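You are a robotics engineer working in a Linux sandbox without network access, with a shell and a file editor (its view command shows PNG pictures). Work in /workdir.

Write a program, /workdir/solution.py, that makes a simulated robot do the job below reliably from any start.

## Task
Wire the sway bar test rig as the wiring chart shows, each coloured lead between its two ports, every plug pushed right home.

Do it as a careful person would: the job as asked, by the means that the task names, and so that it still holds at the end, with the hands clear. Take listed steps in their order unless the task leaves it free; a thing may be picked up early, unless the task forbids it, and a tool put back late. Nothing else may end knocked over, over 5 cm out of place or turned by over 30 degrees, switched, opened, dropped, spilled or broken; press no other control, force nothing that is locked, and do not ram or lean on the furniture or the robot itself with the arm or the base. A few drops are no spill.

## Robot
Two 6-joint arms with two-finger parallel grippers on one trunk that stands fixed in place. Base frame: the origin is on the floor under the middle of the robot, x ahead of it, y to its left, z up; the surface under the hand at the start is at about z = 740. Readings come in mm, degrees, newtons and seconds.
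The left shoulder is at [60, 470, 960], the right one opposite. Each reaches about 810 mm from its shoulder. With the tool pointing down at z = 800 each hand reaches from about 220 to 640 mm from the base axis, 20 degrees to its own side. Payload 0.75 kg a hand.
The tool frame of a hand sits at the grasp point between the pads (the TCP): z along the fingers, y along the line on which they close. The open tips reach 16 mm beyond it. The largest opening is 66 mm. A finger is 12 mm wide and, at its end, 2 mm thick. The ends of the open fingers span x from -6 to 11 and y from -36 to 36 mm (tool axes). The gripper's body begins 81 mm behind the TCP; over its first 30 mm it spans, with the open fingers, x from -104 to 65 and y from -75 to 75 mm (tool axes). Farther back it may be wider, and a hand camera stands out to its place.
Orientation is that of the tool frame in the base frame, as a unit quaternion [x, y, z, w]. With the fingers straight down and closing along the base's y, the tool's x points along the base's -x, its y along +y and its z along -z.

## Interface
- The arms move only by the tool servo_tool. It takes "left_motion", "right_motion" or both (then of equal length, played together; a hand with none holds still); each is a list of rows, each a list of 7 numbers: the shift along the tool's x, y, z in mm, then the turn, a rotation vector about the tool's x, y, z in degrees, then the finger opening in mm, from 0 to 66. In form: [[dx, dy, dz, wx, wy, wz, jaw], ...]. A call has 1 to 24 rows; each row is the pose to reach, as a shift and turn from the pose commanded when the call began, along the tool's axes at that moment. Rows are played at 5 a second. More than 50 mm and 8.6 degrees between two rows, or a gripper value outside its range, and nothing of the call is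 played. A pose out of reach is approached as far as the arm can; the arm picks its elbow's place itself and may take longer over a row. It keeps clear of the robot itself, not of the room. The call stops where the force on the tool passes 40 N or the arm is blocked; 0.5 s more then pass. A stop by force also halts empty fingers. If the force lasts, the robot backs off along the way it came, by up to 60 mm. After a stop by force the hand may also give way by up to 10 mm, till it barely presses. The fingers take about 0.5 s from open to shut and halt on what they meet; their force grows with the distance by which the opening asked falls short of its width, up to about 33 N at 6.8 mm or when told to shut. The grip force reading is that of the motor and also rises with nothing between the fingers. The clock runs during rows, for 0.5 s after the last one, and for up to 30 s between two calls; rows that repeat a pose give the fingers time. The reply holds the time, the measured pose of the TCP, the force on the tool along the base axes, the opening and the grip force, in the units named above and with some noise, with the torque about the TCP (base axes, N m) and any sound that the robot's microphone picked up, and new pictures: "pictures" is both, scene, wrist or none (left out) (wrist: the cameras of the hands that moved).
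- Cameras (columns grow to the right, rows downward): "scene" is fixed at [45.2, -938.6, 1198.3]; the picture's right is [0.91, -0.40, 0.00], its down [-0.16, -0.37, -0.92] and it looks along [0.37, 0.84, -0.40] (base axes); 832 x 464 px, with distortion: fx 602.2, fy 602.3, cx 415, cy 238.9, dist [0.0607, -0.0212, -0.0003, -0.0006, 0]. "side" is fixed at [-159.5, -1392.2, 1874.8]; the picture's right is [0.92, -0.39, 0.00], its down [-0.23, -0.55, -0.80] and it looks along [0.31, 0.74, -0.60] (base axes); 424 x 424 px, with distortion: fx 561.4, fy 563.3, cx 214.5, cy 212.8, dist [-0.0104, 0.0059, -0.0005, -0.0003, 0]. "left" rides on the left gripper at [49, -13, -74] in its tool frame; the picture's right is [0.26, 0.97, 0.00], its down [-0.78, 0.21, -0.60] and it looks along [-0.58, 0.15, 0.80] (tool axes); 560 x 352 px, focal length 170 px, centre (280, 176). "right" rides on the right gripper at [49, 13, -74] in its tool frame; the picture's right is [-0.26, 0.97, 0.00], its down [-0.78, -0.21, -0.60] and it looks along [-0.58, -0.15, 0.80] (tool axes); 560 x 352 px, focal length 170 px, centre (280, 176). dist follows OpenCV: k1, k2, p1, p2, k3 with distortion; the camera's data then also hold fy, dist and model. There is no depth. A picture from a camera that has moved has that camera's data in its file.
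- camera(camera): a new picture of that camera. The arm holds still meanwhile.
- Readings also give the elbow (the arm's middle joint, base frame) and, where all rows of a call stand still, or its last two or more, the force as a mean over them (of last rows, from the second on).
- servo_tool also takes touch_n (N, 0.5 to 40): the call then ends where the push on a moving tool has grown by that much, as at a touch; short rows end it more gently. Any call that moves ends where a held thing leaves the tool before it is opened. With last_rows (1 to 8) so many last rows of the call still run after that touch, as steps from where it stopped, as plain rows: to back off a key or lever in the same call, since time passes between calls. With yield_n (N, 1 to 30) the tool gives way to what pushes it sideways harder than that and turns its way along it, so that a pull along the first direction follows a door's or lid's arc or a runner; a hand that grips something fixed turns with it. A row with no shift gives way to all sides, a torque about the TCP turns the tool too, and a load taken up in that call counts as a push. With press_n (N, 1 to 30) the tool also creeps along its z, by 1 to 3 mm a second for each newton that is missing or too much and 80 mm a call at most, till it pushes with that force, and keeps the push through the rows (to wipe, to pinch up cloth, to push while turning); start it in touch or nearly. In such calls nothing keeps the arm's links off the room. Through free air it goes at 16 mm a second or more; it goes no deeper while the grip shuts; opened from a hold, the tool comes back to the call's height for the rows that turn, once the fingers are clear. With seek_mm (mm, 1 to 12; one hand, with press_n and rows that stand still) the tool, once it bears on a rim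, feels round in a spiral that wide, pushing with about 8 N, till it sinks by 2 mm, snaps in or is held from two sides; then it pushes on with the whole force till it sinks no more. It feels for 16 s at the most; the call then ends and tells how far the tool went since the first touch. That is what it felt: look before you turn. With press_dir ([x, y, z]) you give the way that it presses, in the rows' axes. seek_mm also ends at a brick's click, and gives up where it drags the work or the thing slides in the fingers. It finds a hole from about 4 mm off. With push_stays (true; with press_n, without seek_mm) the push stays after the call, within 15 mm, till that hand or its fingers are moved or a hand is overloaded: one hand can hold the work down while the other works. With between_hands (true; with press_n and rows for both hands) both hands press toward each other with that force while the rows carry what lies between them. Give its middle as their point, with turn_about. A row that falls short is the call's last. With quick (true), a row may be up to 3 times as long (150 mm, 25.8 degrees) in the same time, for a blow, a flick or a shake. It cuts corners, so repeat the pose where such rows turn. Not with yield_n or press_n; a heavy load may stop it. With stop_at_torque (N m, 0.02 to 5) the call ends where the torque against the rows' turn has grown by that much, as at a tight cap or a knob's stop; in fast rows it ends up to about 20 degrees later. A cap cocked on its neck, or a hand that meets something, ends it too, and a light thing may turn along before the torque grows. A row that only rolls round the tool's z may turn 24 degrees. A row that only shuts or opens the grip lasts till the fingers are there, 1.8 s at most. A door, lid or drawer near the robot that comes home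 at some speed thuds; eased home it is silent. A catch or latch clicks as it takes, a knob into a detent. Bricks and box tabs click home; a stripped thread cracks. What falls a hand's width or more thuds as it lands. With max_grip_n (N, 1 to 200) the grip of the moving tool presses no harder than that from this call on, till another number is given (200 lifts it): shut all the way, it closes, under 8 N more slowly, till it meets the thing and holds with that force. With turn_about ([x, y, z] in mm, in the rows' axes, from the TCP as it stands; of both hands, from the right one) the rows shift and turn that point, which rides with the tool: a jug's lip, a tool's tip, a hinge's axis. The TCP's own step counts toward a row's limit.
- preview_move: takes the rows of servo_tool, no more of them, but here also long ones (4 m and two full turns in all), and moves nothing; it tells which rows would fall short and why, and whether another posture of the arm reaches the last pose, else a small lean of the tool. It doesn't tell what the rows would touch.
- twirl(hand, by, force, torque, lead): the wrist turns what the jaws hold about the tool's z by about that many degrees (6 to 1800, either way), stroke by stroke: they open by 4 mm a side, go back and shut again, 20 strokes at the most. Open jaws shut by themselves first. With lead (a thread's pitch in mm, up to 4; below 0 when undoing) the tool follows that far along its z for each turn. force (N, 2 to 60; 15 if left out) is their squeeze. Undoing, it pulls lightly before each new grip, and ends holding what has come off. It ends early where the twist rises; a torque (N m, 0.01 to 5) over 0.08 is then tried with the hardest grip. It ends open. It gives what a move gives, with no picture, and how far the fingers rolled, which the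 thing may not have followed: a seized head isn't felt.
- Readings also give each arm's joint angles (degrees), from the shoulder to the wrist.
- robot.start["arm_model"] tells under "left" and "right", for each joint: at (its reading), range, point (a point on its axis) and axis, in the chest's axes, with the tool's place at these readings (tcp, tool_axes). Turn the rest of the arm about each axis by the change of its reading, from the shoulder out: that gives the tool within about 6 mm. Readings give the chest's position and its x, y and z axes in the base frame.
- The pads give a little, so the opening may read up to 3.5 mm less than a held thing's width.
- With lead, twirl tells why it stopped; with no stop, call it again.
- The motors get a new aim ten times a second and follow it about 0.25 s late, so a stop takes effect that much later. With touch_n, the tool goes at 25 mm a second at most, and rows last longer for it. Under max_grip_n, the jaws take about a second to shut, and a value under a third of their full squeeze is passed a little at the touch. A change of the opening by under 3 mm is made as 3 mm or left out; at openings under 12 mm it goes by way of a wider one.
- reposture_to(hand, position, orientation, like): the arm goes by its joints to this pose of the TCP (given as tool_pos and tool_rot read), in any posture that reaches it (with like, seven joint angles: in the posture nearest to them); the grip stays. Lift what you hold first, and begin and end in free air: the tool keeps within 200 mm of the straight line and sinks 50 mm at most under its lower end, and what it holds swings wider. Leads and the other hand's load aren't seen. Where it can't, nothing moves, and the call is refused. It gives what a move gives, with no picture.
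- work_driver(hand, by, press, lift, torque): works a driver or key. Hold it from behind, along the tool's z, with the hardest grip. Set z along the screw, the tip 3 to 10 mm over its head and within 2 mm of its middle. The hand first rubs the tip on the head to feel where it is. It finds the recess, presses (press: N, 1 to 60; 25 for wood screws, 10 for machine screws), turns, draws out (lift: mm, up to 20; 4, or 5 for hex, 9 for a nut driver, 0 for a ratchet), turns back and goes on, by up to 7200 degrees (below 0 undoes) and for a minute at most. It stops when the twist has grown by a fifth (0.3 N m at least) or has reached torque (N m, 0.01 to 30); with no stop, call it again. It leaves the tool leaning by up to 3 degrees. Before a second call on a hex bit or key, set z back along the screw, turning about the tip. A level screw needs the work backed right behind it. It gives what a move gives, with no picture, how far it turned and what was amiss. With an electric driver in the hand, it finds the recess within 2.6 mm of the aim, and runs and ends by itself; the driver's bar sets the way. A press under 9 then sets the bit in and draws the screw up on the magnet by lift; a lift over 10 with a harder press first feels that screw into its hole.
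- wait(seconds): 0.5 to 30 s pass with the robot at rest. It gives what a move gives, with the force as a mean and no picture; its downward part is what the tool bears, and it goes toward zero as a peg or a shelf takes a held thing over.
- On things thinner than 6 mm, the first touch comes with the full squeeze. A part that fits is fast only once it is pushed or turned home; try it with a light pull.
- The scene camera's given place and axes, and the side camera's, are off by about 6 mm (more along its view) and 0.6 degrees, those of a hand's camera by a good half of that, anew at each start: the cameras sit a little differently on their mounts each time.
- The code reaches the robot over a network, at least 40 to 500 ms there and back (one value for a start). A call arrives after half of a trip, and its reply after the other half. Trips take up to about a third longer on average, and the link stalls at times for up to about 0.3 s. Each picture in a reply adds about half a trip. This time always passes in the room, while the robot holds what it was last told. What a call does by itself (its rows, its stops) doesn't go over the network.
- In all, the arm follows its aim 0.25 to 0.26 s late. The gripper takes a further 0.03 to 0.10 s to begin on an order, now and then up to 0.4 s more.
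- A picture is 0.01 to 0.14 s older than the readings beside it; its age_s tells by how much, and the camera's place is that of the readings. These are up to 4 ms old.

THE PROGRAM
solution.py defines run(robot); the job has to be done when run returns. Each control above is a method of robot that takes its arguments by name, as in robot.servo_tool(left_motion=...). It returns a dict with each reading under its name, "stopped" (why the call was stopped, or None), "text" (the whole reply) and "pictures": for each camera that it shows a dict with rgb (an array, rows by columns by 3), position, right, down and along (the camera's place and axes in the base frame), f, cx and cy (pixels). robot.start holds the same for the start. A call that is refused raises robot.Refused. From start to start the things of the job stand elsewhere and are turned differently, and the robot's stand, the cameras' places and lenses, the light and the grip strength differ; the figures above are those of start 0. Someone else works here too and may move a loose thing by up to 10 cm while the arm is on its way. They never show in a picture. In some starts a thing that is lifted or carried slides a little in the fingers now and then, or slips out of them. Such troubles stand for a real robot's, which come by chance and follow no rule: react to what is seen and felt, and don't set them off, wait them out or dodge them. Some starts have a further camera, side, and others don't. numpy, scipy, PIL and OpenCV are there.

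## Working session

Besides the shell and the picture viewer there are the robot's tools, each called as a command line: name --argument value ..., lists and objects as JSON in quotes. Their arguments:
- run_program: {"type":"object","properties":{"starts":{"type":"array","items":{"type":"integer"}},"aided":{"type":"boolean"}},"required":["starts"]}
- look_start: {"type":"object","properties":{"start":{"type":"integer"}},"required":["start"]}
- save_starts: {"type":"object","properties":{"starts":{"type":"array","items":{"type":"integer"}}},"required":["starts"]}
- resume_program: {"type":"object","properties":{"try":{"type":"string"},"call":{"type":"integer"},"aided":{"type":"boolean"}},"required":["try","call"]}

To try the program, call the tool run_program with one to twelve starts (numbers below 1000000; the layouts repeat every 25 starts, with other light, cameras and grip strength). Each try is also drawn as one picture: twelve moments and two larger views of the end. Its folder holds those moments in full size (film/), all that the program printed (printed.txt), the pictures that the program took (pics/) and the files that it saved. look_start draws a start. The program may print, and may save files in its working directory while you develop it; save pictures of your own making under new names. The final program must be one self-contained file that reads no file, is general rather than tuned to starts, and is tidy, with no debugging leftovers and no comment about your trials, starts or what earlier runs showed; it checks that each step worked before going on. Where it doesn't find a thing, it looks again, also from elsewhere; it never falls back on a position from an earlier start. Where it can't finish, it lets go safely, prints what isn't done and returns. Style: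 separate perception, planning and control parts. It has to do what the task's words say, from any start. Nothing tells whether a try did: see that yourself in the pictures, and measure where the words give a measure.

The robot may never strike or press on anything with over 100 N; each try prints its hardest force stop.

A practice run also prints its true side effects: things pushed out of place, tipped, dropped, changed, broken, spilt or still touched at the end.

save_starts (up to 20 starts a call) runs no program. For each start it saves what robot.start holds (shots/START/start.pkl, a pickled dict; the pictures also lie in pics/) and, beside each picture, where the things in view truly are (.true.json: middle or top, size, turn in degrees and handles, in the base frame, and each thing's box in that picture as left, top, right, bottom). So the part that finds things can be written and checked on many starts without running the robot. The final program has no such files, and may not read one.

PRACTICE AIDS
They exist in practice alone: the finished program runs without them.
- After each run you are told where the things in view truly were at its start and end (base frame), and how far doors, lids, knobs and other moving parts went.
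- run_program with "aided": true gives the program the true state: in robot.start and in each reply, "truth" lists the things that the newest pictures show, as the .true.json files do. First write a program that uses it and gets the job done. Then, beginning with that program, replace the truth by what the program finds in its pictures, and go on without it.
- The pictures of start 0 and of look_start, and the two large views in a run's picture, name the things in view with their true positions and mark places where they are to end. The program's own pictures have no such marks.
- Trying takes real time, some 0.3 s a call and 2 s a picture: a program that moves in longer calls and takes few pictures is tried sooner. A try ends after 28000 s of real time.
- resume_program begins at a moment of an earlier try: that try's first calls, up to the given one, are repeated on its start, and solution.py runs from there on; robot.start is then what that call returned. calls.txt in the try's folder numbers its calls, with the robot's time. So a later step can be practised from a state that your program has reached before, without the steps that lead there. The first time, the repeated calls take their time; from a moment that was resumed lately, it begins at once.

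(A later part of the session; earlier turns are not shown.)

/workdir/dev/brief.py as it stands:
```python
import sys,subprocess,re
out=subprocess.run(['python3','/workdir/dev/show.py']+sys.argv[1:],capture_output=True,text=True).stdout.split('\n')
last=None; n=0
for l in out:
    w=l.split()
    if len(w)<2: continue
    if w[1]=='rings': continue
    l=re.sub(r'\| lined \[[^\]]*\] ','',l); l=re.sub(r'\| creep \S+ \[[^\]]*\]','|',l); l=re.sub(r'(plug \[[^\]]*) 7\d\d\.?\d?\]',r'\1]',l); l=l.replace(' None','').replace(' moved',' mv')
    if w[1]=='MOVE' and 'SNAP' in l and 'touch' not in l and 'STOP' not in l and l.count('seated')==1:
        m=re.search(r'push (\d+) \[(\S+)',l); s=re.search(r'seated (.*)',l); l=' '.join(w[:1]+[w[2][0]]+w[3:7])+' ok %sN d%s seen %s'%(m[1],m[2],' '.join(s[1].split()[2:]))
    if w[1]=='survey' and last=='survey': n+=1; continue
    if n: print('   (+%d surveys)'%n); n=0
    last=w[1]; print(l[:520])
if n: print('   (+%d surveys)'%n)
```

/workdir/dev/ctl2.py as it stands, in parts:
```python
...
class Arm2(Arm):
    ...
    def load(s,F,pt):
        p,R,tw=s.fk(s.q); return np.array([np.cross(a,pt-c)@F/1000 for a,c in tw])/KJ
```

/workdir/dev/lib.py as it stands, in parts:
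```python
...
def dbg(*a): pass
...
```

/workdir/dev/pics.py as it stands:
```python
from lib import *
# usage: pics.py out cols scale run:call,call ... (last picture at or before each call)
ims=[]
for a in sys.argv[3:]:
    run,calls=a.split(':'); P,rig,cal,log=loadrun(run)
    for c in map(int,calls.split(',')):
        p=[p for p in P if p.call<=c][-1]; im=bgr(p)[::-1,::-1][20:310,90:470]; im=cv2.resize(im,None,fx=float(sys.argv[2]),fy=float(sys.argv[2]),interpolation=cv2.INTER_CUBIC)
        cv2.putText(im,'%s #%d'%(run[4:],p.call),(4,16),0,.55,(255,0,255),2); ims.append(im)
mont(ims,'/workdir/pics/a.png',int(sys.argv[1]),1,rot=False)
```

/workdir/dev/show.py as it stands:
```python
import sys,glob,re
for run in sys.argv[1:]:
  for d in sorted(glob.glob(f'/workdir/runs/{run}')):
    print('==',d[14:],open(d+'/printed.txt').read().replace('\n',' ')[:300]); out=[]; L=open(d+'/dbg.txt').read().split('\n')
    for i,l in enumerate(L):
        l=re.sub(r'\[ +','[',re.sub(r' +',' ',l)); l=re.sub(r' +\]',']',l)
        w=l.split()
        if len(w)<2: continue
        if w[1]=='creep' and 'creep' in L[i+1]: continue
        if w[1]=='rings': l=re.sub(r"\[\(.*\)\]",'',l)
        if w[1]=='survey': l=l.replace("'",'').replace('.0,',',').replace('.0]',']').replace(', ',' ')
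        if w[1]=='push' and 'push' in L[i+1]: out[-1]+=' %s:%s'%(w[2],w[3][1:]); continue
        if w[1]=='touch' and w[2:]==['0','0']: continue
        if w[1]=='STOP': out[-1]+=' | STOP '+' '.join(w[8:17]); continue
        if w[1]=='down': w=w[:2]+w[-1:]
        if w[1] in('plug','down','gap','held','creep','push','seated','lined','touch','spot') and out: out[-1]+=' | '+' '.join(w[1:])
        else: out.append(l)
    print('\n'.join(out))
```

run_program --starts '[0,4,9,11,1,3]'

```text
start 0: the program ran to its end; ended at 876 s after 580 calls; force stops 1, the hardest at 48 N; side effects: none; picture: runs/015_start0/film.png
truly, at the start (base frame, mm): red test lead middle [307.0, 10.0, 743.0]; red plug middle [414.0, 90.0, 747.0], turned -65.0 degrees; red plug middle [437.0, 38.0, 747.0], turned -65.0 degrees; yellow test lead middle [324.0, 208.0, 743.0]; yellow plug middle [450.0, 249.0, 747.0], turned -84.0 degrees; yellow plug middle [456.0, 193.0, 747.0], turned -84.0 degrees; black test lead middle [353.0, -103.0, 744.0]; black plug middle [489.0, -122.0, 747.0], turned -109.0 degrees; black plug middle [460.0, -171.0, 747.0], turned -108.0 degrees; white test lead middle [291.0, -89.0, 744.0]; white plug middle [405.0, -30.0, 747.0], turned -72.0 degrees; white plug middle [426.0, -79.0, 747.0], turned -83.0 degrees; blue test lead middle [406.0, -517.0, 743.0]; blue plug middle [511.0, -435.0, 747.0], turned -64.0 degrees; blue plug middle [535.0, -486.0, 747.0], turned -64.0 degrees; green test lead middle [364.0, -349.0, 743.0]
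truly, at the end (base frame, mm): red test lead middle [431.0, 96.0, 758.0]; red plug middle [528.0, 75.0, 776.0], turned -90.0 degrees; red plug middle [528.0, 200.0, 776.0], turned -89.0 degrees; yellow test lead middle [436.0, 13.0, 769.0]; yellow plug middle [520.0, -139.0, 775.0], turned -93.0 degrees; yellow plug middle [528.0, 155.0, 776.0], turned -90.0 degrees; black test lead middle [406.0, -102.0, 756.0]; black plug middle [528.0, -15.0, 776.0], turned -90.0 degrees; black plug middle [528.0, -185.0, 776.0], turned -90.0 degrees; white test lead middle [418.0, -98.0, 757.0]; white plug middle [528.0, 30.0, 776.0], turned -90.0 degrees; white plug middle [528.0, -230.0, 776.0], turned -90.0 degrees; blue test lead middle [413.0, -341.0, 758.0]; blue plug middle [528.0, -400.0, 776.0], turned -90.0 degrees; blue plug middle [528.0, -275.0, 776.0], turned -91.0 degrees; green test lead middle [426.0, -207.0, 759.0]
Not done: the yellow plug is missing from port 7 from the left.
calls 546 clock 876.0 real 1001 setbacks 37

start 4: the program ran to its end; ended at 942 s after 516 calls; force stops 1, the hardest at 40 N; side effects: none; picture: runs/015_start4/film.png
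truly, at the start (base frame, mm): red test lead middle [287.0, 100.0, 743.0]; red plug middle [424.0, 114.0, 747.0], turned -94.0 degrees; red plug middle [409.0, 71.0, 747.0], turned -89.0 degrees; yellow test lead middle [282.0, 197.0, 743.0]; yellow plug middle [408.0, 238.0, 747.0], turned -84.0 degrees; yellow plug middle [414.0, 182.0, 747.0], turned -84.0 degrees; black test lead middle [347.0, -104.0, 743.0]; black plug middle [477.0, -132.0, 747.0], turned -114.0 degrees; black plug middle [454.0, -183.0, 747.0], turned -114.0 degrees; white test lead middle [296.0, 22.0, 743.0]; white plug middle [426.0, -4.0, 747.0], turned -112.0 degrees; white plug middle [405.0, -52.0, 747.0], turned -116.0 degrees; blue test lead middle [318.0, -409.0, 743.0]; blue plug middle [449.0, -388.0, 747.0], turned -93.0 degrees; blue plug middle [446.0, -444.0, 747.0], turned -93.0 degrees; green test lead middle [305.0, -286.0, 743.0]
truly, at the end (base frame, mm): red test lead middle [401.0, 136.0, 758.0]; red plug middle [528.0, 200.0, 776.0], turned -90.0 degrees; red plug middle [528.0, 75.0, 776.0], turned -90.0 degrees; yellow test lead middle [436.0, 7.0, 769.0]; yellow plug middle [528.0, -140.0, 776.0], turned -90.0 degrees; yellow plug middle [528.0, 155.0, 776.0], turned -89.0 degrees; black test lead middle [406.0, -102.0, 754.0]; black plug middle [528.0, -15.0, 776.0], turned -90.0 degrees; black plug middle [528.0, -185.0, 776.0], turned -90.0 degrees; white test lead middle [418.0, -99.0, 758.0]; white plug middle [528.0, 30.0, 776.0], turned -90.0 degrees; white plug middle [528.0, -230.0, 776.0], turned -90.0 degrees; blue test lead middle [413.0, -339.0, 758.0]; blue plug middle [528.0, -400.0, 776.0], turned -90.0 degrees; blue plug middle [528.0, -275.0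, 776.0], turned -91.0 degrees; green test lead middle [426.0, -207.0, 759.0]
All six leads are wired as the chart shows, and all twelve plugs have snapped home.
calls 517 clock 942.0 real 1040 setbacks 0

start 9: the program ran to its end; ended at 1011 s after 623 calls; force stops 1, the hardest at 40 N; side effects: none; picture: runs/015_start9/film.png
truly, at the start (base frame, mm): red test lead middle [376.0, 113.0, 743.0]; red plug middle [505.0, 83.0, 747.0], turned -115.0 degrees; red plug middle [481.0, 32.0, 747.0], turned -117.0 degrees; yellow test lead middle [320.0, 209.0, 743.0]; yellow plug middle [461.0, 188.0, 747.0], turned -107.0 degrees; yellow plug middle [428.0, 168.0, 747.0], turned -92.0 degrees; black test lead middle [371.0, -179.0, 743.0]; black plug middle [501.0, -153.0, 747.0], turned -91.0 degrees; black plug middle [500.0, -209.0, 747.0], turned -91.0 degrees; white test lead middle [372.0, -19.0, 743.0]; white plug middle [505.0, -26.0, 747.0], turned -105.0 degrees; white plug middle [490.0, -80.0, 747.0], turned -106.0 degrees; blue test lead middle [336.0, -452.0, 744.0]; blue plug middle [463.0, -411.0, 747.0], turned -83.0 degrees; blue plug middle [467.0, -467.0, 747.0], turned -87.0 degrees; green test lead middle [329.0, -372.0, 743.0]
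truly, at the end (base frame, mm): red test lead middle [415.0, 122.0, 756.0]; red plug middle [528.0, 75.0, 776.0], turned -90.0 degrees; red plug middle [528.0, 200.0, 776.0], turned -90.0 degrees; yellow test lead middle [427.0, 13.0, 758.0]; yellow plug middle [528.0, 155.0, 776.0], turned -90.0 degrees; yellow plug middle [528.0, -140.0, 776.0], turned -90.0 degrees; black test lead middle [406.0, -101.0, 753.0]; black plug middle [528.0, -15.0, 776.0], turned -90.0 degrees; black plug middle [528.0, -185.0, 776.0], turned -90.0 degrees; white test lead middle [440.0, -99.0, 761.0]; white plug middle [528.0, -230.0, 776.0], turned -90.0 degrees; white plug middle [528.0, 30.0, 776.0], turned -89.0 degrees; blue test lead middle [413.0, -339.0, 758.0]; blue plug middle [528.0, -400.0, 776.0], turned -90.0 degrees; blue plug middle [528.0, -275.0, 776.0], turned -90.0 degrees; green test lead middle [427.0, -208.0, 757.0]
All six leads are wired as the chart shows, and all twelve plugs have snapped home.
calls 624 clock 1010.9 real 1238 setbacks 3

start 11: the program ran to its end; ended at 944 s after 603 calls; force stops 2, the hardest at 40 N; side effects: none; picture: runs/015_start11/film.png
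truly, at the start (base frame, mm): red test lead middle [378.0, 42.0, 744.0]; red plug middle [502.0, 81.0, 747.0], turned -87.0 degrees; red plug middle [505.0, 25.0, 747.0], turned -87.0 degrees; yellow test lead middle [298.0, 105.0, 743.0]; yellow plug middle [428.0, 131.0, 747.0], turned -90.0 degrees; yellow plug middle [428.0, 75.0, 747.0], turned -90.0 degrees; black test lead middle [324.0, -92.0, 743.0]; black plug middle [446.0, -144.0, 747.0], turned -125.0 degrees; black plug middle [414.0, -190.0, 747.0], turned -125.0 degrees; white test lead middle [284.0, 20.0, 743.0]; white plug middle [417.0, 19.0, 747.0], turned -102.0 degrees; white plug middle [405.0, -36.0, 747.0], turned -102.0 degrees; blue test lead middle [403.0, -484.0, 743.0]; blue plug middle [508.0, -403.0, 747.0], turned -65.0 degrees; blue plug middle [532.0, -453.0, 747.0], turned -65.0 degrees; green test lead middle [310.0, -310.0, 743.0]
truly, at the end (base frame, mm): red test lead middle [417.0, 150.0, 759.0]; red plug middle [528.0, 75.0, 776.0], turned -90.0 degrees; red plug middle [528.0, 200.0, 776.0], turned -90.0 degrees; yellow test lead middle [436.0, 9.0, 768.0]; yellow plug middle [528.0, -140.0, 776.0], turned -90.0 degrees; yellow plug middle [528.0, 155.0, 776.0], turned -89.0 degrees; black test lead middle [423.0, -98.0, 755.0]; black plug middle [528.0, -185.0, 776.0], turned -90.0 degrees; black plug middle [528.0, -15.0, 776.0], turned -89.0 degrees; white test lead middle [434.0, -100.0, 772.0]; white plug middle [528.0, -230.0, 776.0], turned -90.0 degrees; white plug middle [528.0, 30.0, 776.0], turned -89.0 degrees; blue test lead middle [413.0, -342.0, 758.0]; blue plug middle [528.0, -400.0, 776.0], turned -90.0 degrees; blue plug middle [528.0, -275.0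, 776.0], turned -90.0 degrees; green test lead middle [427.0, -207.0, 757.0]
All six leads are wired as the chart shows, and all twelve plugs have snapped home.
calls 604 clock 944.4 real 1136 setbacks 1

start 1: the program ran to its end; ended at 1638 s after 920 calls; force stops 4, the hardest at 47 N; side effects: none; picture: runs/015_start1/film.png
truly, at the start (base frame, mm): red test lead middle [291.0, 69.0, 743.0]; red plug middle [420.0, 103.0, 747.0], turned -87.0 degrees; red plug middle [422.0, 47.0, 747.0], turned -87.0 degrees; yellow test lead middle [395.0, 266.0, 743.0]; yellow plug middle [525.0, 293.0, 747.0], turned -90.0 degrees; yellow plug middle [525.0, 237.0, 747.0], turned -90.0 degrees; black test lead middle [354.0, -187.0, 743.0]; black plug middle [485.0, -165.0, 747.0], turned -93.0 degrees; black plug middle [483.0, -221.0, 747.0], turned -93.0 degrees; white test lead middle [292.0, -100.0, 743.0]; white plug middle [404.0, -29.0, 747.0], turned -70.0 degrees; white plug middle [423.0, -81.0, 747.0], turned -70.0 degrees; blue test lead middle [308.0, -380.0, 743.0]; blue plug middle [440.0, -385.0, 747.0], turned -104.0 degrees; blue plug middle [426.0, -439.0, 747.0], turned -104.0 degrees; green test lead middle [377.0, -309.0, 743.0]
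truly, at the end (base frame, mm): red test lead middle [401.0, 134.0, 757.0]; red plug middle [528.0, 200.0, 776.0], turned -90.0 degrees; red plug middle [528.0, 75.0, 776.0], turned -90.0 degrees; yellow test lead middle [503.0, -29.0, 762.0]; yellow plug middle [528.0, 155.0, 776.0], turned -90.0 degrees; yellow plug middle [528.0, -140.0, 776.0], turned -172.0 degrees; black test lead middle [420.0, -98.0, 758.0]; black plug middle [528.0, -185.0, 776.0], turned -90.0 degrees; black plug middle [528.0, -15.0, 776.0], turned -90.0 degrees; white test lead middle [434.0, -94.0, 764.0]; white plug middle [528.0, -230.0, 776.0], turned -90.0 degrees; white plug middle [528.0, 30.0, 776.0], turned -89.0 degrees; blue test lead middle [414.0, -338.0, 758.0]; blue plug middle [528.0, -400.0, 776.0], turned -90.0 degrees; blue plug middle [528.0, -275.0, 776.0], turned -90.0 degrees; green test lead middle [429.0, -197.0, 757.0]
All six leads are wired as the chart shows, and all twelve plugs have snapped home.
calls 921 clock 1637.8 real 1943 setbacks 13

start 3: the program ran to its end; ended at 957 s after 620 calls; force stops 0; side effects: none; picture: runs/015_start3/film.png
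truly, at the start (base frame, mm): red test lead middle [360.0, 5.0, 743.0]; red plug middle [465.0, 86.0, 747.0], turned -65.0 degrees; red plug middle [489.0, 35.0, 747.0], turned -65.0 degrees; yellow test lead middle [368.0, 304.0, 743.0]; yellow plug middle [501.0, 293.0, 747.0], turned -107.0 degrees; yellow plug middle [485.0, 239.0, 747.0], turned -107.0 degrees; black test lead middle [359.0, -123.0, 744.0]; black plug middle [487.0, -160.0, 747.0], turned -118.0 degrees; black plug middle [459.0, -209.0, 747.0], turned -118.0 degrees; white test lead middle [331.0, -90.0, 743.0]; white plug middle [452.0, -38.0, 747.0], turned -78.0 degrees; white plug middle [464.0, -90.0, 747.0], turned -80.0 degrees; blue test lead middle [371.0, -357.0, 744.0]; blue plug middle [494.0, -408.0, 747.0], turned -121.0 degrees; blue plug middle [462.0, -454.0, 747.0], turned -127.0 degrees; green test lead middle [365.0, -371.0, 745.0]
truly, at the end (base frame, mm): red test lead middle [449.0, 70.0, 767.0]; red plug middle [528.0, 75.0, 776.0], turned -90.0 degrees; red plug middle [528.0, 200.0, 776.0], turned -89.0 degrees; yellow test lead middle [453.0, 10.0, 770.0]; yellow plug middle [528.0, 155.0, 776.0], turned -90.0 degrees; yellow plug middle [528.0, -140.0, 776.0], turned -36.0 degrees; black test lead middle [425.0, -96.0, 756.0]; black plug middle [528.0, -185.0, 776.0], turned -90.0 degrees; black plug middle [528.0, -15.0, 776.0], turned -89.0 degrees; white test lead middle [450.0, -102.0, 761.0]; white plug middle [528.0, -230.0, 776.0], turned -91.0 degrees; white plug middle [528.0, 30.0, 776.0], turned -89.0 degrees; blue test lead middle [414.0, -340.0, 756.0]; blue plug middle [528.0, -400.0, 776.0], turned -90.0 degrees; blue plug middle [528.0,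 -275.0, 776.0], turned -90.0 degrees; green test lead middle [426.0, -208.0, 759.0]
All six leads are wired as the chart shows, and all twelve plugs have snapped home.
calls 621 clock 956.5 real 1175 setbacks 0
```

```bash
cd /workdir/dev && python3 brief.py 015_start0 | tail -n 32 | cut -c1-420 | awk 'NR<=14 || NR>28'; echo; python3 brief.py 015_start0 | head -16 | cut -c1-420
```

```text
543 SETBACK a move was refused (row 7 steps farther than a row can; nothing mv)
543 SETBACK a move was refused (row 7 steps farther than a row can; nothing mv)
543 SETBACK a move was refused (row 7 steps farther than a row can; nothing mv)
543 SETBACK a move was refused (row 7 steps farther than a row can; nothing mv)
543 SETBACK a move was refused (row 7 steps farther than a row can; nothing mv)
543 SETBACK a move was refused (row 7 steps farther than a row can; nothing mv)
543 SETBACK a move was refused (row 7 steps farther than a row can; nothing mv)
543 SETBACK a move was refused (row 7 steps farther than a row can; nothing mv)
543 SETBACK a move was refused (row 7 steps farther than a row can; nothing mv)
543 SETBACK a move was refused (row 7 steps farther than a row can; nothing mv)
543 SETBACK a move was refused (row 7 steps farther than a row can; nothing mv)
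543 SETBACK a move was refused (row 7 steps farther than a row can; nothing mv)
543 SETBACK a move was refused (row 7 steps farther than a row can; nothing mv)
543 SETBACK a move was refused (row 7 steps farther than a row can; nothing mv)
543 SETBACK a move was refused (row 7 steps farther than a row can; nothing mv)
543 SETBACK a move was refused (row 7 steps farther than a row can; nothing mv)
543 SETBACK a move was refused (row 7 steps farther than a row can; nothing mv)
543 SETBACK a move was refused (row 7 steps farther than a row can; nothing mv)

== 015_start0 Not done: the yellow plug is missing from port 7 from the left. calls 546 clock 876.0 real 1001 setbacks 37 
68 survey [(yellow [456 197] 6 0.97) (yellow [450 252] 6 0.96) (red [415 92] 24 0.94) (red [438 41] 24 0.92) (green [481 -277] 18 0.88) (green [500 -330] 17 0.87) (white [407 -28] 16 0.87) (black [461 -166] -18 0.85) (blue [517 -431] 24 0.82) (white [428 -77] 5 0.82) (black [490 -117] -19 0.81) (blue [541 -481] 24 0.81)]
70 l yellow [455.6 196.3] 1 ok 12N d15.8 seen 14.63 0.93 272.74
100 r green [500.9 -329.4] 10 ok 14N d17.1 seen 15.34 0.92 241.41
133 r blue [517.7 -430.6] 11 ok 12N d15.9 seen 15.71 0.92 241.54
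160 r black [462.8 -167.9] 7 ok 14N d17.1 seen 16.88 0.84 220.98
197 l red [437.1 42.1] 0 ok 20N d20.4 seen 15.55 0.93 251.57
238 l red [449.7 83.4] 2 ok 18N d20.5 seen 13.82 0.89 186.06
269 l white [406.4 -26.] 3 ok 18N d19.5 seen 9.70 0.84 241.07
302 r white [426.6 -77.9] 8 ok 12N d16.1 seen 13.91 0.92 273.18
333 r black [511.9 -111.1] 4 ok 16N d17.8 seen 15.34 0.69 46.11
371 r green [481.9 -276.7] 5 ok 14N d15. seen 14.51 0.91 159.15
399 r blue [542.3 -481.3] 9 ok 16N d19.2 seen 15.25 0.93 248.54
435 MOVE left yellow [469.9 255.6] LAYOUT right 2.56 | plug [468.3 253.] 52.48 mv [-3. -0.3] 0.94 grip [-4. 1.4] 26 0.00 | down 0.20 | gap 12.90 | spot [361.4 10. 748.1] -45.00
456 MOVE right yellow [372.5 14.5] 6 0.23 | plug [373.2 14.] -71.67 mv [0.6 0.5] 0.90 grip [-4. 0.] 26 0.00 | down -0.44 | gap 12.90 | 5:4.4 8:11.1 10:12.8 12:13. | push 14 [13.2 1.4 -1.4] | STOP the force on the tool passed its limit at 14:10.1 | push -6 [8.6 0. -1.1] | seated 6 yellow 9.04 0.95 354.72
490 SETBACK the plug did not stay in its socket
```

```bash
cd /workdir/dev && python3 brief.py 015_start1 | cut -c1-450
```

```text
== 015_start1 All six leads are wired as the chart shows, and all twelve plugs have snapped home. calls 921 clock 1637.8 real 1943 setbacks 13 
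68 survey [(red [419 101] 1 0.93) (red [421 45] 2 0.91) (green [499 -268] 5 0.9) (yellow [526 290] 0 0.9) (green [506 -323] 4 0.89) (black [482 -166] -3 0.88) (black [478 -222] 0 0.88) (blue [436 -388] -16 0.87) (yellow [525 234] -1 0.86) (blue [423 -441] -15 0.84) (white [404 -32] 17 0.83) (white [422 -85] 17 0.81)]
70 MOVE left yellow [527.1 290.1] 1 0.42 | plug [524.8 289.8] -0.44 mv [-2.4 -0.3] 0.94 grip [-4. 1.4] 26 0.00 | down -0.35 | gap 13.00 | 5:-1.6 | push 8 [-1.5 -0.2 -6.2] | touch 0 -3 | 5:-1.5 | push 8 [-1.6 -0.1 -8.2] | touch 0 3 | 5:5.1 8:9.6 10:14. | push 12 [14.9 -0.5 -2.6] SNAP | seated 1 yellow 14.35 0.92 281.66
119 r blue [436.7 -387.5] 11 ok 14N d16.7 seen 15.41 0.94 261.50
148 r green [506.3 -323.4] 10 ok 12N d16.5 seen 15.08 0.94 264.37
177 l red [421.5 45.2] 2 ok 14N d15.8 seen 13.88 0.89 196.09
211 l red [421.7 102.3] 0 ok 16N d18.8 seen 15.32 0.93 268.25
247 r white [421.6 -84.] 3 ok 14N d16.3 seen 10.96 0.86 244.33
281 r black [482.7 -167.7] 7 ok 12N d16.6 seen 16.98 0.81 229.21
309 MOVE left yellow [505. 232.8] LAYOUT left 6.11 | plug [505.3 233.1] 30.65 mv [0.4 0.2] 0.98 grip [-4. 1.2] 26 0.00 LOOSE | down 1.43 | gap 13.10 | spot [387.8 242.8 747.5] 25.00
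329 MOVE left yellow [392.2 260.3] LAYOUT right 6.57 | plug [391.8 259.8] 72.74 mv [-0.6 0.3] 0.95 grip [-4. 1.4] 26 0.00 | down 0.77 | gap 13.00 | spot [377.8 -10. 747.5] -45.00
351 MOVE right yellow [382.2 -3.5] 6 5.33 | plug [380.9 -4.4] -54.72 mv [0.1 -1.6] 0.70 grip [5. 4.3] 26 0.90 | down 1.05 | gap 13.00 | 5:2. | push 8 [2.2 -0.7 -3.5] | touch 0 -3 | 5:2. | push 8 [2. -1.5 -5.] | touch 0 3 | 5:2.1 | push 8 [1.8 -2.8 -4.8] | touch 0 -6 | 5:1.9 | push 8 [2. -1.2 -4.2] | touch 0 6 | 5:4.4 8:6.8 10:8.7 12:13. | push 14 [12.7 -0.8 -7.2] | STOP the force on the tool passed its limit at 14:8.7 | push -6 [8. -0.3 -6.7] | s
426 SETBACK the plug did not stay in its socket
447 survey [(green [499 -268] 4 0.88) (blue [424 -443] -9 0.83) (white [517 -74] -44 0.81) (black [481 -220] 6 0.72) (yellow [519 -186] -110 0.71)]
452 MOVE right yellow [526.4 -130.6] 6 4.38
454 SETBACK the yellow plug does not show from close by
459 MOVE right black [481.4 -223.7] 4 5.46 | plug [480.1 -223.2] 2.30 mv [-1.3 0.5] 0.90 grip [-4. 1.4] 26 0.00 | down 1.12 | gap 13.00 | 5:-0.5 | push 8 [-0.3 -5.8 -12.1] | touch 0 -3 | 5:-0.5 | push 8 [-0.3 -4.6 -11.5] | touch 0 3 | 5:3.7 8:9.8 10:14.2 | push 12 [16. -0.6 -2.1] SNAP | seated 4 black 15.58 0.72 44.80
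508 MOVE right white [517.7 -73.9] LAYOUT right 4.70 | plug [517.4 -73.6] -44.14 mv [-0.5 -0.] 0.94 grip [-4. 3.4] 26 0.00 LOOSE | down 2.24 | gap 13.00 | spot [337.8 -153.9 747.5] -45.00
528 r green [499.7 -267.7] 5 ok 14N d16.7 seen 14.50 0.90 173.58
558 r blue [428.8 -458.] 9 ok 14N d17.4 seen 15.14 0.93 256.40
591 r white [340.1 -158.] 8 ok 18N d22.5 seen 15.04 0.90 262.15
626 MOVE right yellow [523. -129.] 6 1.87 | plug [523. -129.] -0.94 mv [0. 0.] 0.91 grip [-10. 1.4] 26 1.18 | STOP the force on the tool passed its limit at
629 SETBACK the arm was stopped on its way
634 MOVE right yellow [523. -129.] 6 3.22 | plug [523. -129.] -0.94 mv [0. 0.] 0.89 grip [-4. 1.4] 26 2.00 | STOP the force on the tool passed its limit at
637 SETBACK the arm was stopped on its way
642 MOVE right yellow [523. -129.] LAYOUT right 6.34 | plug [523. -129.] -0.94 mv [0. 0.] 0.87 grip [-33. 1.4] 15 2.58 LOOSE | down 5.79 | gap 0.00
651 SETBACK the yellow plug was not gripped well
656 MOVE right yellow [523. -129.] LAYOUT right 6.43 | plug [523. -129.] -0.94 mv [0. 0.] 0.85 grip [-22. 1.4] 15 2.14 LOOSE | STOP the force on the tool passed its limit at
661 SETBACK the arm was stopped on its way
666 MOVE right yellow [523. -129.] LAYOUT right 7.41 | plug [523. -129.] -0.94 mv [0. 0.] 0.84 grip [-33. 1.4] 15 2.58 LOOSE | down 5.56 | gap 0.00
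675 SETBACK the yellow plug was not gripped well
680 MOVE right yellow [523. -129.] LAYOUT right 7.50 | plug [523. -129.] -0.94 mv [0. 0.] 0.82 grip [-22. 1.4] 15 2.14 LOOSE | down -0.17 | gap 8.30 | spot [327.8 -159. 747.5] -45.00
700 MOVE right yellow [322. -162.3] 6 0.10 | plug [322.8 -163.1] -70.91 mv [1.1 0.5] 0.88 grip [-4. 1.4] 26 0.00 | down 0.30 | gap 17.50
707 SETBACK the yellow plug was not gripped well
712 MOVE right yellow [321.5 -162.1] 6 1.81 | plug [321.9 -163.2] -71.67 mv [1.2 0.1] 0.88 grip [2. 1.4] 26 1.18 | down 0.59 | gap 17.30
719 SETBACK the plug is not held so that it can go in | spot [367.8 -162. 747.5] -45.00
733 MOVE right yellow [376.7 -174.7] 6 0.33 | plug [378.3 -176.9] -40.17 mv [2.7 -0.5] 0.79 grip [-10. 1.4] 26 0.23 | down 0.25 | gap 15.50
740 SETBACK the yellow plug was not gripped well
745 MOVE right yellow [376.3 -176.9] 6 2.32 | plug [377.2 -178.9] -41.38 mv [2.1 -0.8] 0.81 grip [-4. 5.4] 26 1.53 | down -0.59 | gap 13.00 | 5:5.9 8:6.1 10:6. 12:6. 14:6.3 14:6.3 16:6.1 18:6.2 20:6.3 22:7.6 24:13.4 | push -6 [0.5 9.9 -1.7]
776 SETBACK the pin was not in the socket | spot [407.8 -204.2 747.5] -45.00
790 MOVE right yellow [407.9 -192.1] 6 0.33 | plug [408.8 -193.] -27.77 mv [1.2 -0.4] 0.81 grip [-4. 1.4] 26 0.02 | down -0.04 | gap 16.60
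797 SETBACK the yellow plug was not gripped well
802 MOVE right yellow [407. -193.1] 6 2.01 | plug [409. -194.2] -29.13 mv [2.3 0.] 0.83 grip [-10. 1.4] 26 1.18 | down 0.61 | gap 16.60
809 SETBACK the plug is not held so that it can go in | spot [337.8 -257.9 747.5] -45.00
842 survey []
   (+1 surveys)
865 MOVE right yellow [281.4 -160.] 6 0.22 | plug [281. -159.2] 134.06 mv [0.9 -0.3] 0.89 grip [-4. 1.4] 26 0.00 | down 0.18 | gap 13.00 | 5:9.7 10:17.6 12:19.8 | push 14 [20. -0.6 -0.5] SNAP | seated 6 yellow 19.12 0.73 202.83 | seated 11 blue 15.57 0.93 250.46 | seated 10 green 15.64 0.94 257.97 | seated 9 blue 15.24 0.94 260.16 | seated 8 white 14.77 0.90 266.36 | seated 7 black 19.31 0.78 171.97 | seated 6 yellow 19.01 0.72 193.93 | seated 5 
```

```bash
cd /workdir/dev && sed -n '/^456 /,$p' ../runs/015_start0/dbg.txt | cut -c1-200 | head -48; python3 pics.py 3 1.3 015_start0:456,460,490,500,520,543
```

```text
456 MOVE right yellow [372.5  14.5] 6 None 0.23
458   plug [373.2  14.  747.1] -71.67 moved [0.6 0.5] 0.90 grip [-4.  0.] 26 0.00 
462   down err [ 0.7 -0.2  0.4] -0.44
463   gap 12.90
464   touch 0 0
468   lined [-4.6 -3.4 -0.4]
472   lined [-5.8  0.6  0.1]
473   creep -3 [-3.   0.6 -0.6]
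474   creep -1 [-0.5  0.9 -0.9]
475   creep 1 [2.1 1.6 0.5]
476   creep 3 [ 2.5 -0.2  0.2]
477   push 5 [ 4.4  0.6 -0.4] 
478   push 8 [11.1  0.5 -0.2] 
479   push 10 [12.8  1.  -1.2] 
480   push 12 [13.   1.2 -1.3] 
481   push 14 [13.2  1.4 -1.4] 
482 STOP stopped in row 4 (right hand): the force on the tool passed its limit at 48 N (the readings are from after the stop); the commanded pose is now the measured one []
482   push 14 [10.1  0.7 -1.7] 
484   push -6 [ 8.6  0.  -1.1] 
490   seated 6 yellow 9.04 0.95 354.72
490 SETBACK the plug did not stay in its socket
511 survey []
532 survey [('yellow', [533.0, -111.0], -2, 0.64)]
536 MOVE right yellow [ 530.1 -144.1] None LAYOUT right 2.58
540 SETBACK the yellow plug does not show from close by
543 SETBACK a move was refused (row 7 steps farther than a row can; nothing moved)
543 SETBACK a move was refused (row 7 steps farther than a row can; nothing moved)
543 SETBACK a move was refused (row 7 steps farther than a row can; nothing moved)
543 SETBACK a move was refused (row 7 steps farther than a row can; nothing moved)
543 SETBACK a move was refused (row 7 steps farther than a row can; nothing moved)
543 SETBACK a move was refused (row 7 steps farther than a row can; nothing moved)
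543 SETBACK a move was refused (row 7 steps farther than a row can; nothing moved)
543 SETBACK a move was refused (row 7 steps farther than a row can; nothing moved)
543 SETBACK a move was refused (row 7 steps farther than a row can; nothing moved)
543 SETBACK a move was refused (row 7 steps farther than a row can; nothing moved)
543 SETBACK a move was refused (row 7 steps farther than a row can; nothing moved)
543 SETBACK a move was refused (row 7 steps farther than a row can; nothing moved)
543 SETBACK a move was refused (row 7 steps farther than a row can; nothing moved)
543 SETBACK a move was refused (row 7 steps farther than a row can; nothing moved)
543 SETBACK a move was refused (row 7 steps farther than a row can; nothing moved)
543 SETBACK a move was refused (row 7 steps farther than a row can; nothing moved)
543 SETBACK a move was refused (row 7 steps farther than a row can; nothing moved)
543 SETBACK a move was refused (row 7 steps farther than a row can; nothing moved)
543 SETBACK a move was refused (row 7 steps farther than a row can; nothing moved)
543 SETBACK a move was refused (row 7 steps farther than a row can; nothing moved)
543 SETBACK a move was refused (row 7 steps farther than a row can; nothing moved)
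543 SETBACK a move was refused (row 7 steps farther than a row can; nothing moved)
543 SETBACK a move was refused (row 7 steps farther than a row can; nothing moved)
```

View /workdir/pics/a.png

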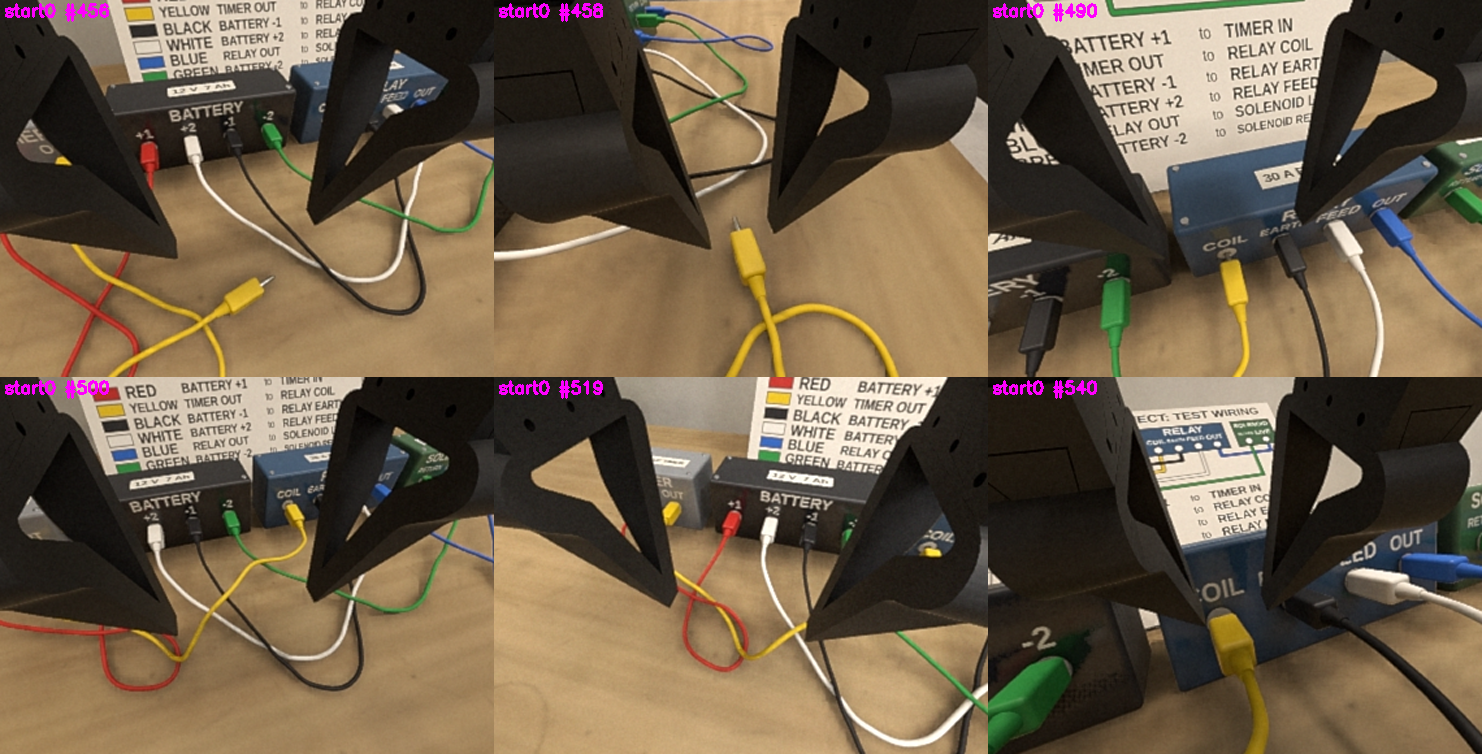

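```bash
cd /workdir/dev && python3 pics.py 4 1.0 015_start1:353,426,456,702,714,735,792,868 && cat > st.py <<'EOF'
import sys,re,glob,pickle,numpy as np
from collections import Counter,defaultdict
snap=Counter(); touch=Counter(); F=defaultdict(list); gain=defaultdict(list); bys=defaultdict(list)
for d in sorted(sum([glob.glob('/workdir/runs/%s_start*'%r) for r in sys.argv[1:]],[])):
    L=open(d+'/dbg.txt').read().split('\n'); log=pickle.load(open(d+'/log.pkl','rb'))
    k=0; t=None; done=True; side='left'; sock=None
    for l in L:
        w=l.split()
        if len(w)<2: continue
        if w[1]=='MOVE': side=w[2]; sock=re.search(r'\] (\S+)',l)[1]; done=False; t=None
        if w[1]=='PRESS': done=True
        if w[1]=='touch': t=(w[2],w[3]); k=0; last=None
        if w[1]=='push' and not done:
            k+=1; tip=np.array(re.search(r'\[(.*)\]',l)[1].split(),float); f=w[2]
            r=log[int(w[0])]; rows=np.array(r[1][side+'_motion'])
            key=(k,f)
            if 'SNAP' in l: snap[key]+=1; touch[t]+=1; done=True; bys[side[0]+sock].append(int(f))
for key in sorted(snap): print(key,snap[key],end='; ')
print(); print(touch); print({k:sorted(v) for k,v in sorted(bys.items())})
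EOF
python3 st.py 014 015; grep -h STOP ../runs/015*/dbg.txt | cut -c1-110
```

```text
(2, '10') 11; (3, '10') 19; (3, '12') 19; (4, '10') 2; (4, '12') 31; (4, '14') 4; (5, '12') 5; (5, '14') 20; (6, '14') 12; (6, '16') 4; (7, '14') 1; (7, '16') 4; (8, '16') 1; (8, '18') 1; (9, '18') 1; 
Counter({('0', '0'): 127, ('0', '3'): 5, ('0', '-3'): 2, ('0', '6'): 1})
{'l0': [12, 12, 12, 12, 14, 14, 14, 14, 14, 16, 16, 18], 'l1': [10, 10, 10, 12, 12, 12, 14, 14, 14, 14, 16, 16], 'l2': [12, 12, 12, 12, 14, 14, 14, 14, 14, 16, 18], 'l3': [10, 12, 12, 14, 14, 14, 16], 'r10': [10, 10, 10, 10, 12, 12, 12, 12, 12, 12, 12, 14], 'r11': [10, 10, 10, 10, 10, 10, 12, 12, 12, 12, 12, 14], 'r3': [10, 12, 12, 12], 'r4': [10, 12, 12, 12, 12, 12, 14, 14, 14, 16, 16], 'r5': [10, 10, 10, 10, 10, 10, 10, 12, 12, 12, 12, 14], 'r6': [12, 12, 12, 12, 14, 14, 14], 'r7': [10, 10, 10, 10, 12, 12, 12, 12, 12, 12, 14, 14], 'r8': [10, 10, 10, 12, 12, 12, 12, 14, 14, 14, 16], 'r9': [10, 10, 12, 12, 12, 12, 14, 14, 14, 14, 14, 14]}
482 STOP stopped in row 4 (right hand): the force on the tool passed its limit at 48 N (the readings are from 
418 STOP stopped in row 4 (right hand): the force on the tool passed its limit at 40 N (the readings are from 
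629 STOP stopped in row 3 (right hand): the force on the tool passed its limit at 43 N (the readings are from 
637 STOP stopped in row 2 (right hand): the force on the tool passed its limit at 47 N (the readings are from 
661 STOP stopped in row 3 (right hand): the force on the tool passed its limit at 43 N (the readings are from 
411 STOP stopped in row 10 (right hand): the force on the tool passed its limit at 40 N (the readings are from
553 STOP stopped in row 5 (right hand): the force on the tool passed its limit at 40 N (the readings are from 
467 STOP stopped in row 5 (right hand): the force on the tool passed its limit at 40 N (the readings are from 
505 STOP stopped in row 4 (right hand): the force on the tool passed its limit at 40 N (the readings are from 
```

View /workdir/pics/a.png

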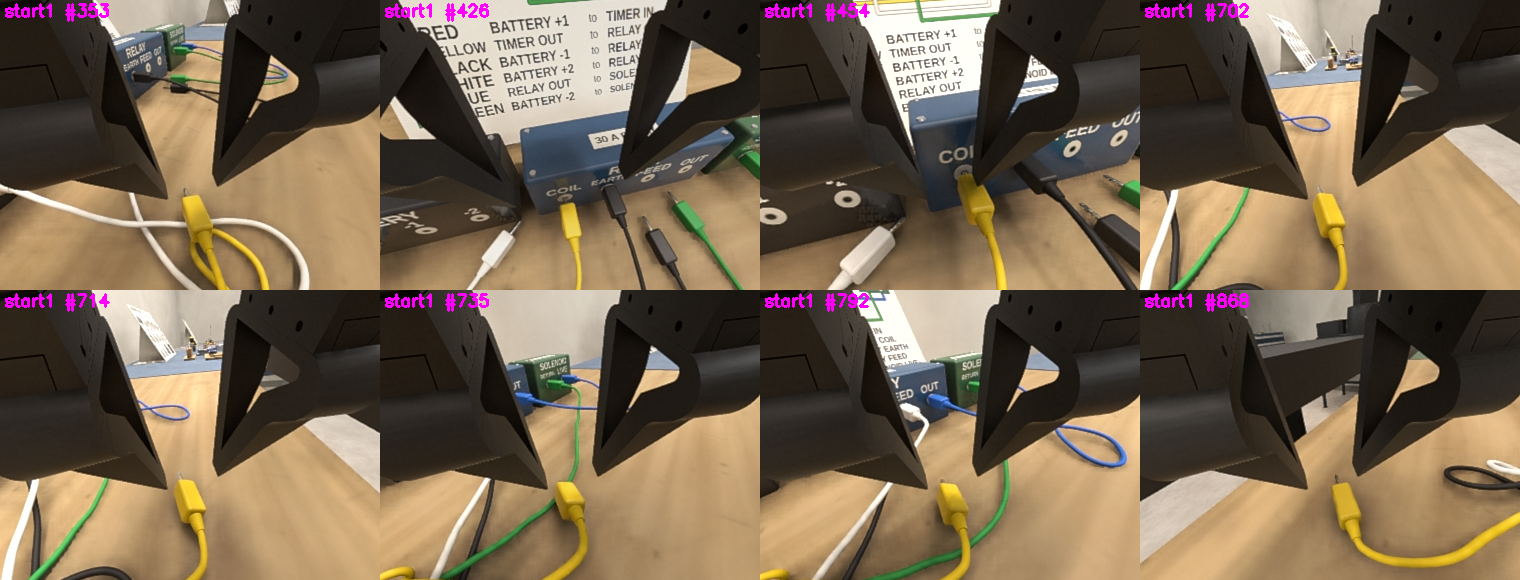

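```bash
cd /workdir/dev && for s in 4 9 11; do echo == $s; grep -B7 -A4 STOP ../runs/015_start$s/dbg.txt | cut -c1-90 | grep -v creep; done; for s in 9 11; do python3 brief.py 015_start$s | grep -B1 -E "SETBACK|PRESS" | cut -c1-400; done
```

```text
== 4
463   push 5 [ -1.1  -4.1 -10.6] 
464   push 8 [ 2.3 -0.1  2. ] 
465   push 10 [10.  -0.1  0.3] 
466   push 10 [12.4  0.  -0.1] 
467 STOP stopped in row 5 (right hand): the force on the tool passed its limit at 40 N (th
467   push 12 [10.4 -0.   0. ] 
469   push -6 [ 9.9 -0.   0.1] 
475   seated 6 yellow 11.19 0.95 341.34
475 PRESS 6 11.19 False
== 9
502   push 5 [ 8.3 -0.  -1.5] 
503   push 10 [12.5 -0.3 -0.8] 
504   push 12 [14.3 -0.3 -1. ] 
505 STOP stopped in row 4 (right hand): the force on the tool passed its limit at 40 N (th
505   push 14 [12.3  0.6 -1.3] 
507   push -6 [ 7.   0.8 -0.9] 
513   seated 6 yellow 7.33 0.97 435.65
513 SETBACK the plug did not stay in its socket
== 11
393   push 14 [16.7 -0.4 -0.4] SNAP
399   seated 9 blue 14.67 0.94 278.74
401 MOVE right white [447.6 101.5] None LAYOUT right 2.27
405   plug [451.7 102.8 747. ] 18.75 moved [ 4.3 -0.1] 0.93 grip [-4.   4.2] 26 0.00 LOOSE
409   down err [-4.5 -1.  -0.5] 2.28
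410   gap 14.80
410   spot [323.2 -28.5 748. ] -25.00
411 STOP stopped in row 10 (right hand): the force on the tool passed its limit at 40 N (t
411 SETBACK the arm was stopped on its way
414   spot [413.2   0.7 748. ] 0.00
425 MOVE right white [442.4  65.8] 8 None 0.18
427   plug [440.8  65.1 747. ] 28.27 moved [-1.7  0.2] 0.93 grip [-4.   2.2] 26 0.00 
--
550   push 5 [ 1.9 -0.1 -1.7] 
551   push 8 [ 6.8 -0.3 -0.1] 
552   push 10 [11.7 -0.1  0.7] 
553 STOP stopped in row 5 (right hand): the force on the tool passed its limit at 40 N (th
553   push 12 [11.1 -0.1  0.2] 
555   push -6 [10.5 -0.3  0.8] 
561   seated 6 yellow 11.43 0.93 344.02
561 PRESS 6 11.43 False
485 MOVE right yellow [381.6 -0.8] 6 0.04 | plug [381.6 -0.5] -66.51 mv [-0.2 0.2] 0.99 grip [-4. 0.] 26 0.00 | down -0.30 | gap 12.90 | 5:8.3 10:12.5 | push 12 [14.3 -0.3 -1.] | STOP the force on the tool passed its limit at 14:12.3 | push -6 [7. 0.8 -0.9] | seated 6 yellow 7.33 0.97 435.65
513 SETBACK the plug did not stay in its socket
--
537 MOVE right yellow [517.9 -143.3] 6 0.62 | plug [528.1 -146.1] -3.90 mv [10.3 -2.1] 0.65 grip [-10. 2.2] 26 0.31 | down 1.25 | gap 8.40
544 SETBACK the yellow plug was not gripped well
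549 MOVE right yellow [517.9 -143.3] 6 2.33 | plug [522.1 -145.7] -3.89 mv [4.4 -2.1] 0.74 grip [-1. 1.4] 20 1.45 | down 0.75 | gap 8.40
556 SETBACK the plug is not held so that it can go in | spot [405.2 -231.6 747.3] -45.00
401 MOVE right white [447.6 101.5] LAYOUT right 2.27 | plug [451.7 102.8] 18.75 mv [4.3 -0.1] 0.93 grip [-4. 4.2] 26 0.00 LOOSE | down 2.28 | gap 14.80 | spot [323.2 -28.5 748.] -25.00 | STOP the force on the tool passed its limit at
411 SETBACK the arm was stopped on its way | spot [413.2 0.7 748.] 0.00
--
525 MOVE right yellow [389.3 2.9] 6 0.22 | plug [389.1 4.] -92.57 mv [-1.1 -0.3] 0.92 grip [-4. 0.] 26 0.00 | down -0.51 | gap 12.80 | 5:1.9 8:6.8 | push 10 [11.7 -0.1 0.7] | STOP the force on the tool passed its limit at 12:11.1 | push -6 [10.5 -0.3 0.8] | seated 6 yellow 11.43 0.93 344.02
561 PRESS 6 11.43 False | down -3.00 | gap 18.00 10:14. 12:16.5 | push 14 [17.6 -0.1 -1.5] SNAP | seated 6 yellow 13.65 0.92 314.32 | seated 11 blue 14.80 0.94 263.15 | seated 10 green 15.18 0.94 257.29 | seated 9 blue 14.67 0.94 271.55 | seated 8 white 13.11 0.91 288.93 | seated 7 black 16.41 0.84 227.44 | seated 6 yellow 13.72 0.91 282.23 | seated 5 green 14.52 0.91 172.55 | seated 4 black 14.75
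```

```bash
cd /workdir/dev && cat > st2.py <<'EOF'
import sys,re,glob,pickle,numpy as np
np.set_printoptions(suppress=True,precision=0,linewidth=200)
for d in sys.argv[1:]:
    d='/workdir/runs/'+d
    L=open(d+'/dbg.txt').read().split('\n'); log=pickle.load(open(d+'/log.pkl','rb')); out=[]
    for l in L:
        w=l.split()
        if len(w)<2: continue
        if w[1]=='MOVE': side=w[2]; sock=re.search(r'\] (\S+)',l)[1]; first=True
        if w[1]=='PRESS': sock=w[2]; first=True
        if w[1] in('push','lined') and sock in ('5','6','7'):
            r=log[int(w[0])][2]
            if first: print(); print(sock,np.array(r[side+'_joint angles'])[[0,1,3,4,5,6]],end=' '); first=False
            print(w[2] if w[1]=='push' else 'L',np.array(r[side+'_ft_force']),end=' ')
    print()
EOF
python3 st2.py 015_start4 015_start9 015_start11 015_start0
```

```text
7 [ 37.  37.  92. -18.  36.  49.] L [-3. -2.  1.] L [-4. -4.  2.] 5 [-3. -0. -1.] 8 [-2. -0. -4.] 10 [-10.  -2.  -2.] 12 [-13.  -3.  -1.] 14 [-19.  -6.   2.] 
5 [ 47.  53.  61. -16.  53.  55.] L [-5. -5.  1.] L [-6. -6.  1.] 5 [-7. -4. -0.] 8 [-3. -1. -4.] 10 [-13.  -6.  -1.] 12 [-14.  -4.   1.] 14 [-22. -10.   3.] 
6 [36. 51. 62.  3. 66. 35.] L [-6. -4.  1.] 5 [-5. -0. -3.] 8 [-7. -1. -2.] 10 [-7.  0. -6.] 10 [-19.  -6.  -1.] 12 [-8. -4. -5.] -6 [12.  6. -5.] 
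6 [ 39.  44.  78. -15.  43.  48.] 10 [-8. -1. -3.] 12 [-14.  -3.  -1.] 

7 [ 40.  38.  92. -26.  34.  54.] L [-3. -3.  1.] L [-3. -3.  1.] L [-3. -2.  1.] 5 [-10.  -4.   2.] 8 [-5. -1. -3.] 10 [-9. -2. -2.] 12 [-10.  -2.  -1.] 14 [-18.  -6.   0.] 
5 [ 48.  58.  49. -13.  64.  48.] L [-7. -6.  2.] 5 [-4. -1. -2.] 10 [-9. -3. -3.] 12 [-20.  -9.   2.] 
6 [39. 51. 62. -4. 65. 37.] L [-5. -2.  1.] 5 [-6. -1. -4.] 10 [-13.  -4.  -2.] 12 [-24.  -9.   0.] 14 [-4. -3.  2.] -6 [10.  4. -2.] 
6 [ 44.  42.  82. -25.  40.  56.] L [-5. -4.  0.] 5 [-3. -0. -2.] 10 [-6.  0. -4.] 12 [-11.  -3.  -2.] 14 [-19.  -5.   1.] 

7 [ 39.  39.  89. -23.  38.  56.] L [-3. -3.  1.] 5 [-6. -1.  1.] 8 [-1.  2. -4.] 10 [-5. -0. -4.] 12 [-17.  -5.   2.] 
5 [ 49.  54.  58. -21.  55.  60.] L [-4. -6.  0.] 5 [-9. -5. -2.] 8 [-10.  -5.  -2.] L [-4. -4.  1.] L [-6. -5.  0.] 5 [-2.  0. -1.] 8 [-10.  -6.   0.] 10 [-11.  -4.   1.] 12 [-22. -11.   5.] 
6 [38. 53. 59. -3. 68. 41.] L [-5. -4.  1.] L [-5. -3.  0.] L [-4. -3.  2.] 5 [-8. -2. -3.] 8 [-7. -1. -3.] 10 [-12.  -4.  -1.] 12 [1. 2. 6.] -6 [17. 10. -4.] 
6 [ 42.  45.  78. -22.  43.  56.] 10 [-10.  -0.  -1.] 12 [-12.  -1.  -1.] 14 [-15.  -1.  -1.] 

7 [ 35.  38.  89. -16.  40.  52.] L [-4. -3.  2.] L [-5. -3. -0.] L [-4. -2.  1.] 5 [-3.  0. -2.] 10 [-11.  -4.  -3.] 12 [-9. -1. -3.] 14 [-19.  -4.  -1.] 
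5 [ 46.  54.  58. -15.  57.  57.] L [-4. -5.  0.] 5 [-7. -2. -1.] 10 [-11.  -5.  -0.] 12 [-13.  -4.  -2.] 14 [-22.  -9.   2.] 
6 [35. 53. 59.  3. 71. 37.] L [-5. -4.  1.] L [-6. -3.  1.] 5 [-8. -3. -0.] 8 [-5.  0. -5.] 10 [-13.  -3.  -2.] 12 [-20.  -6.  -2.] 14 [-24.  -8.   0.] 14 [ 1. -1.  7.] -6 [11.  4. -2.] 
```

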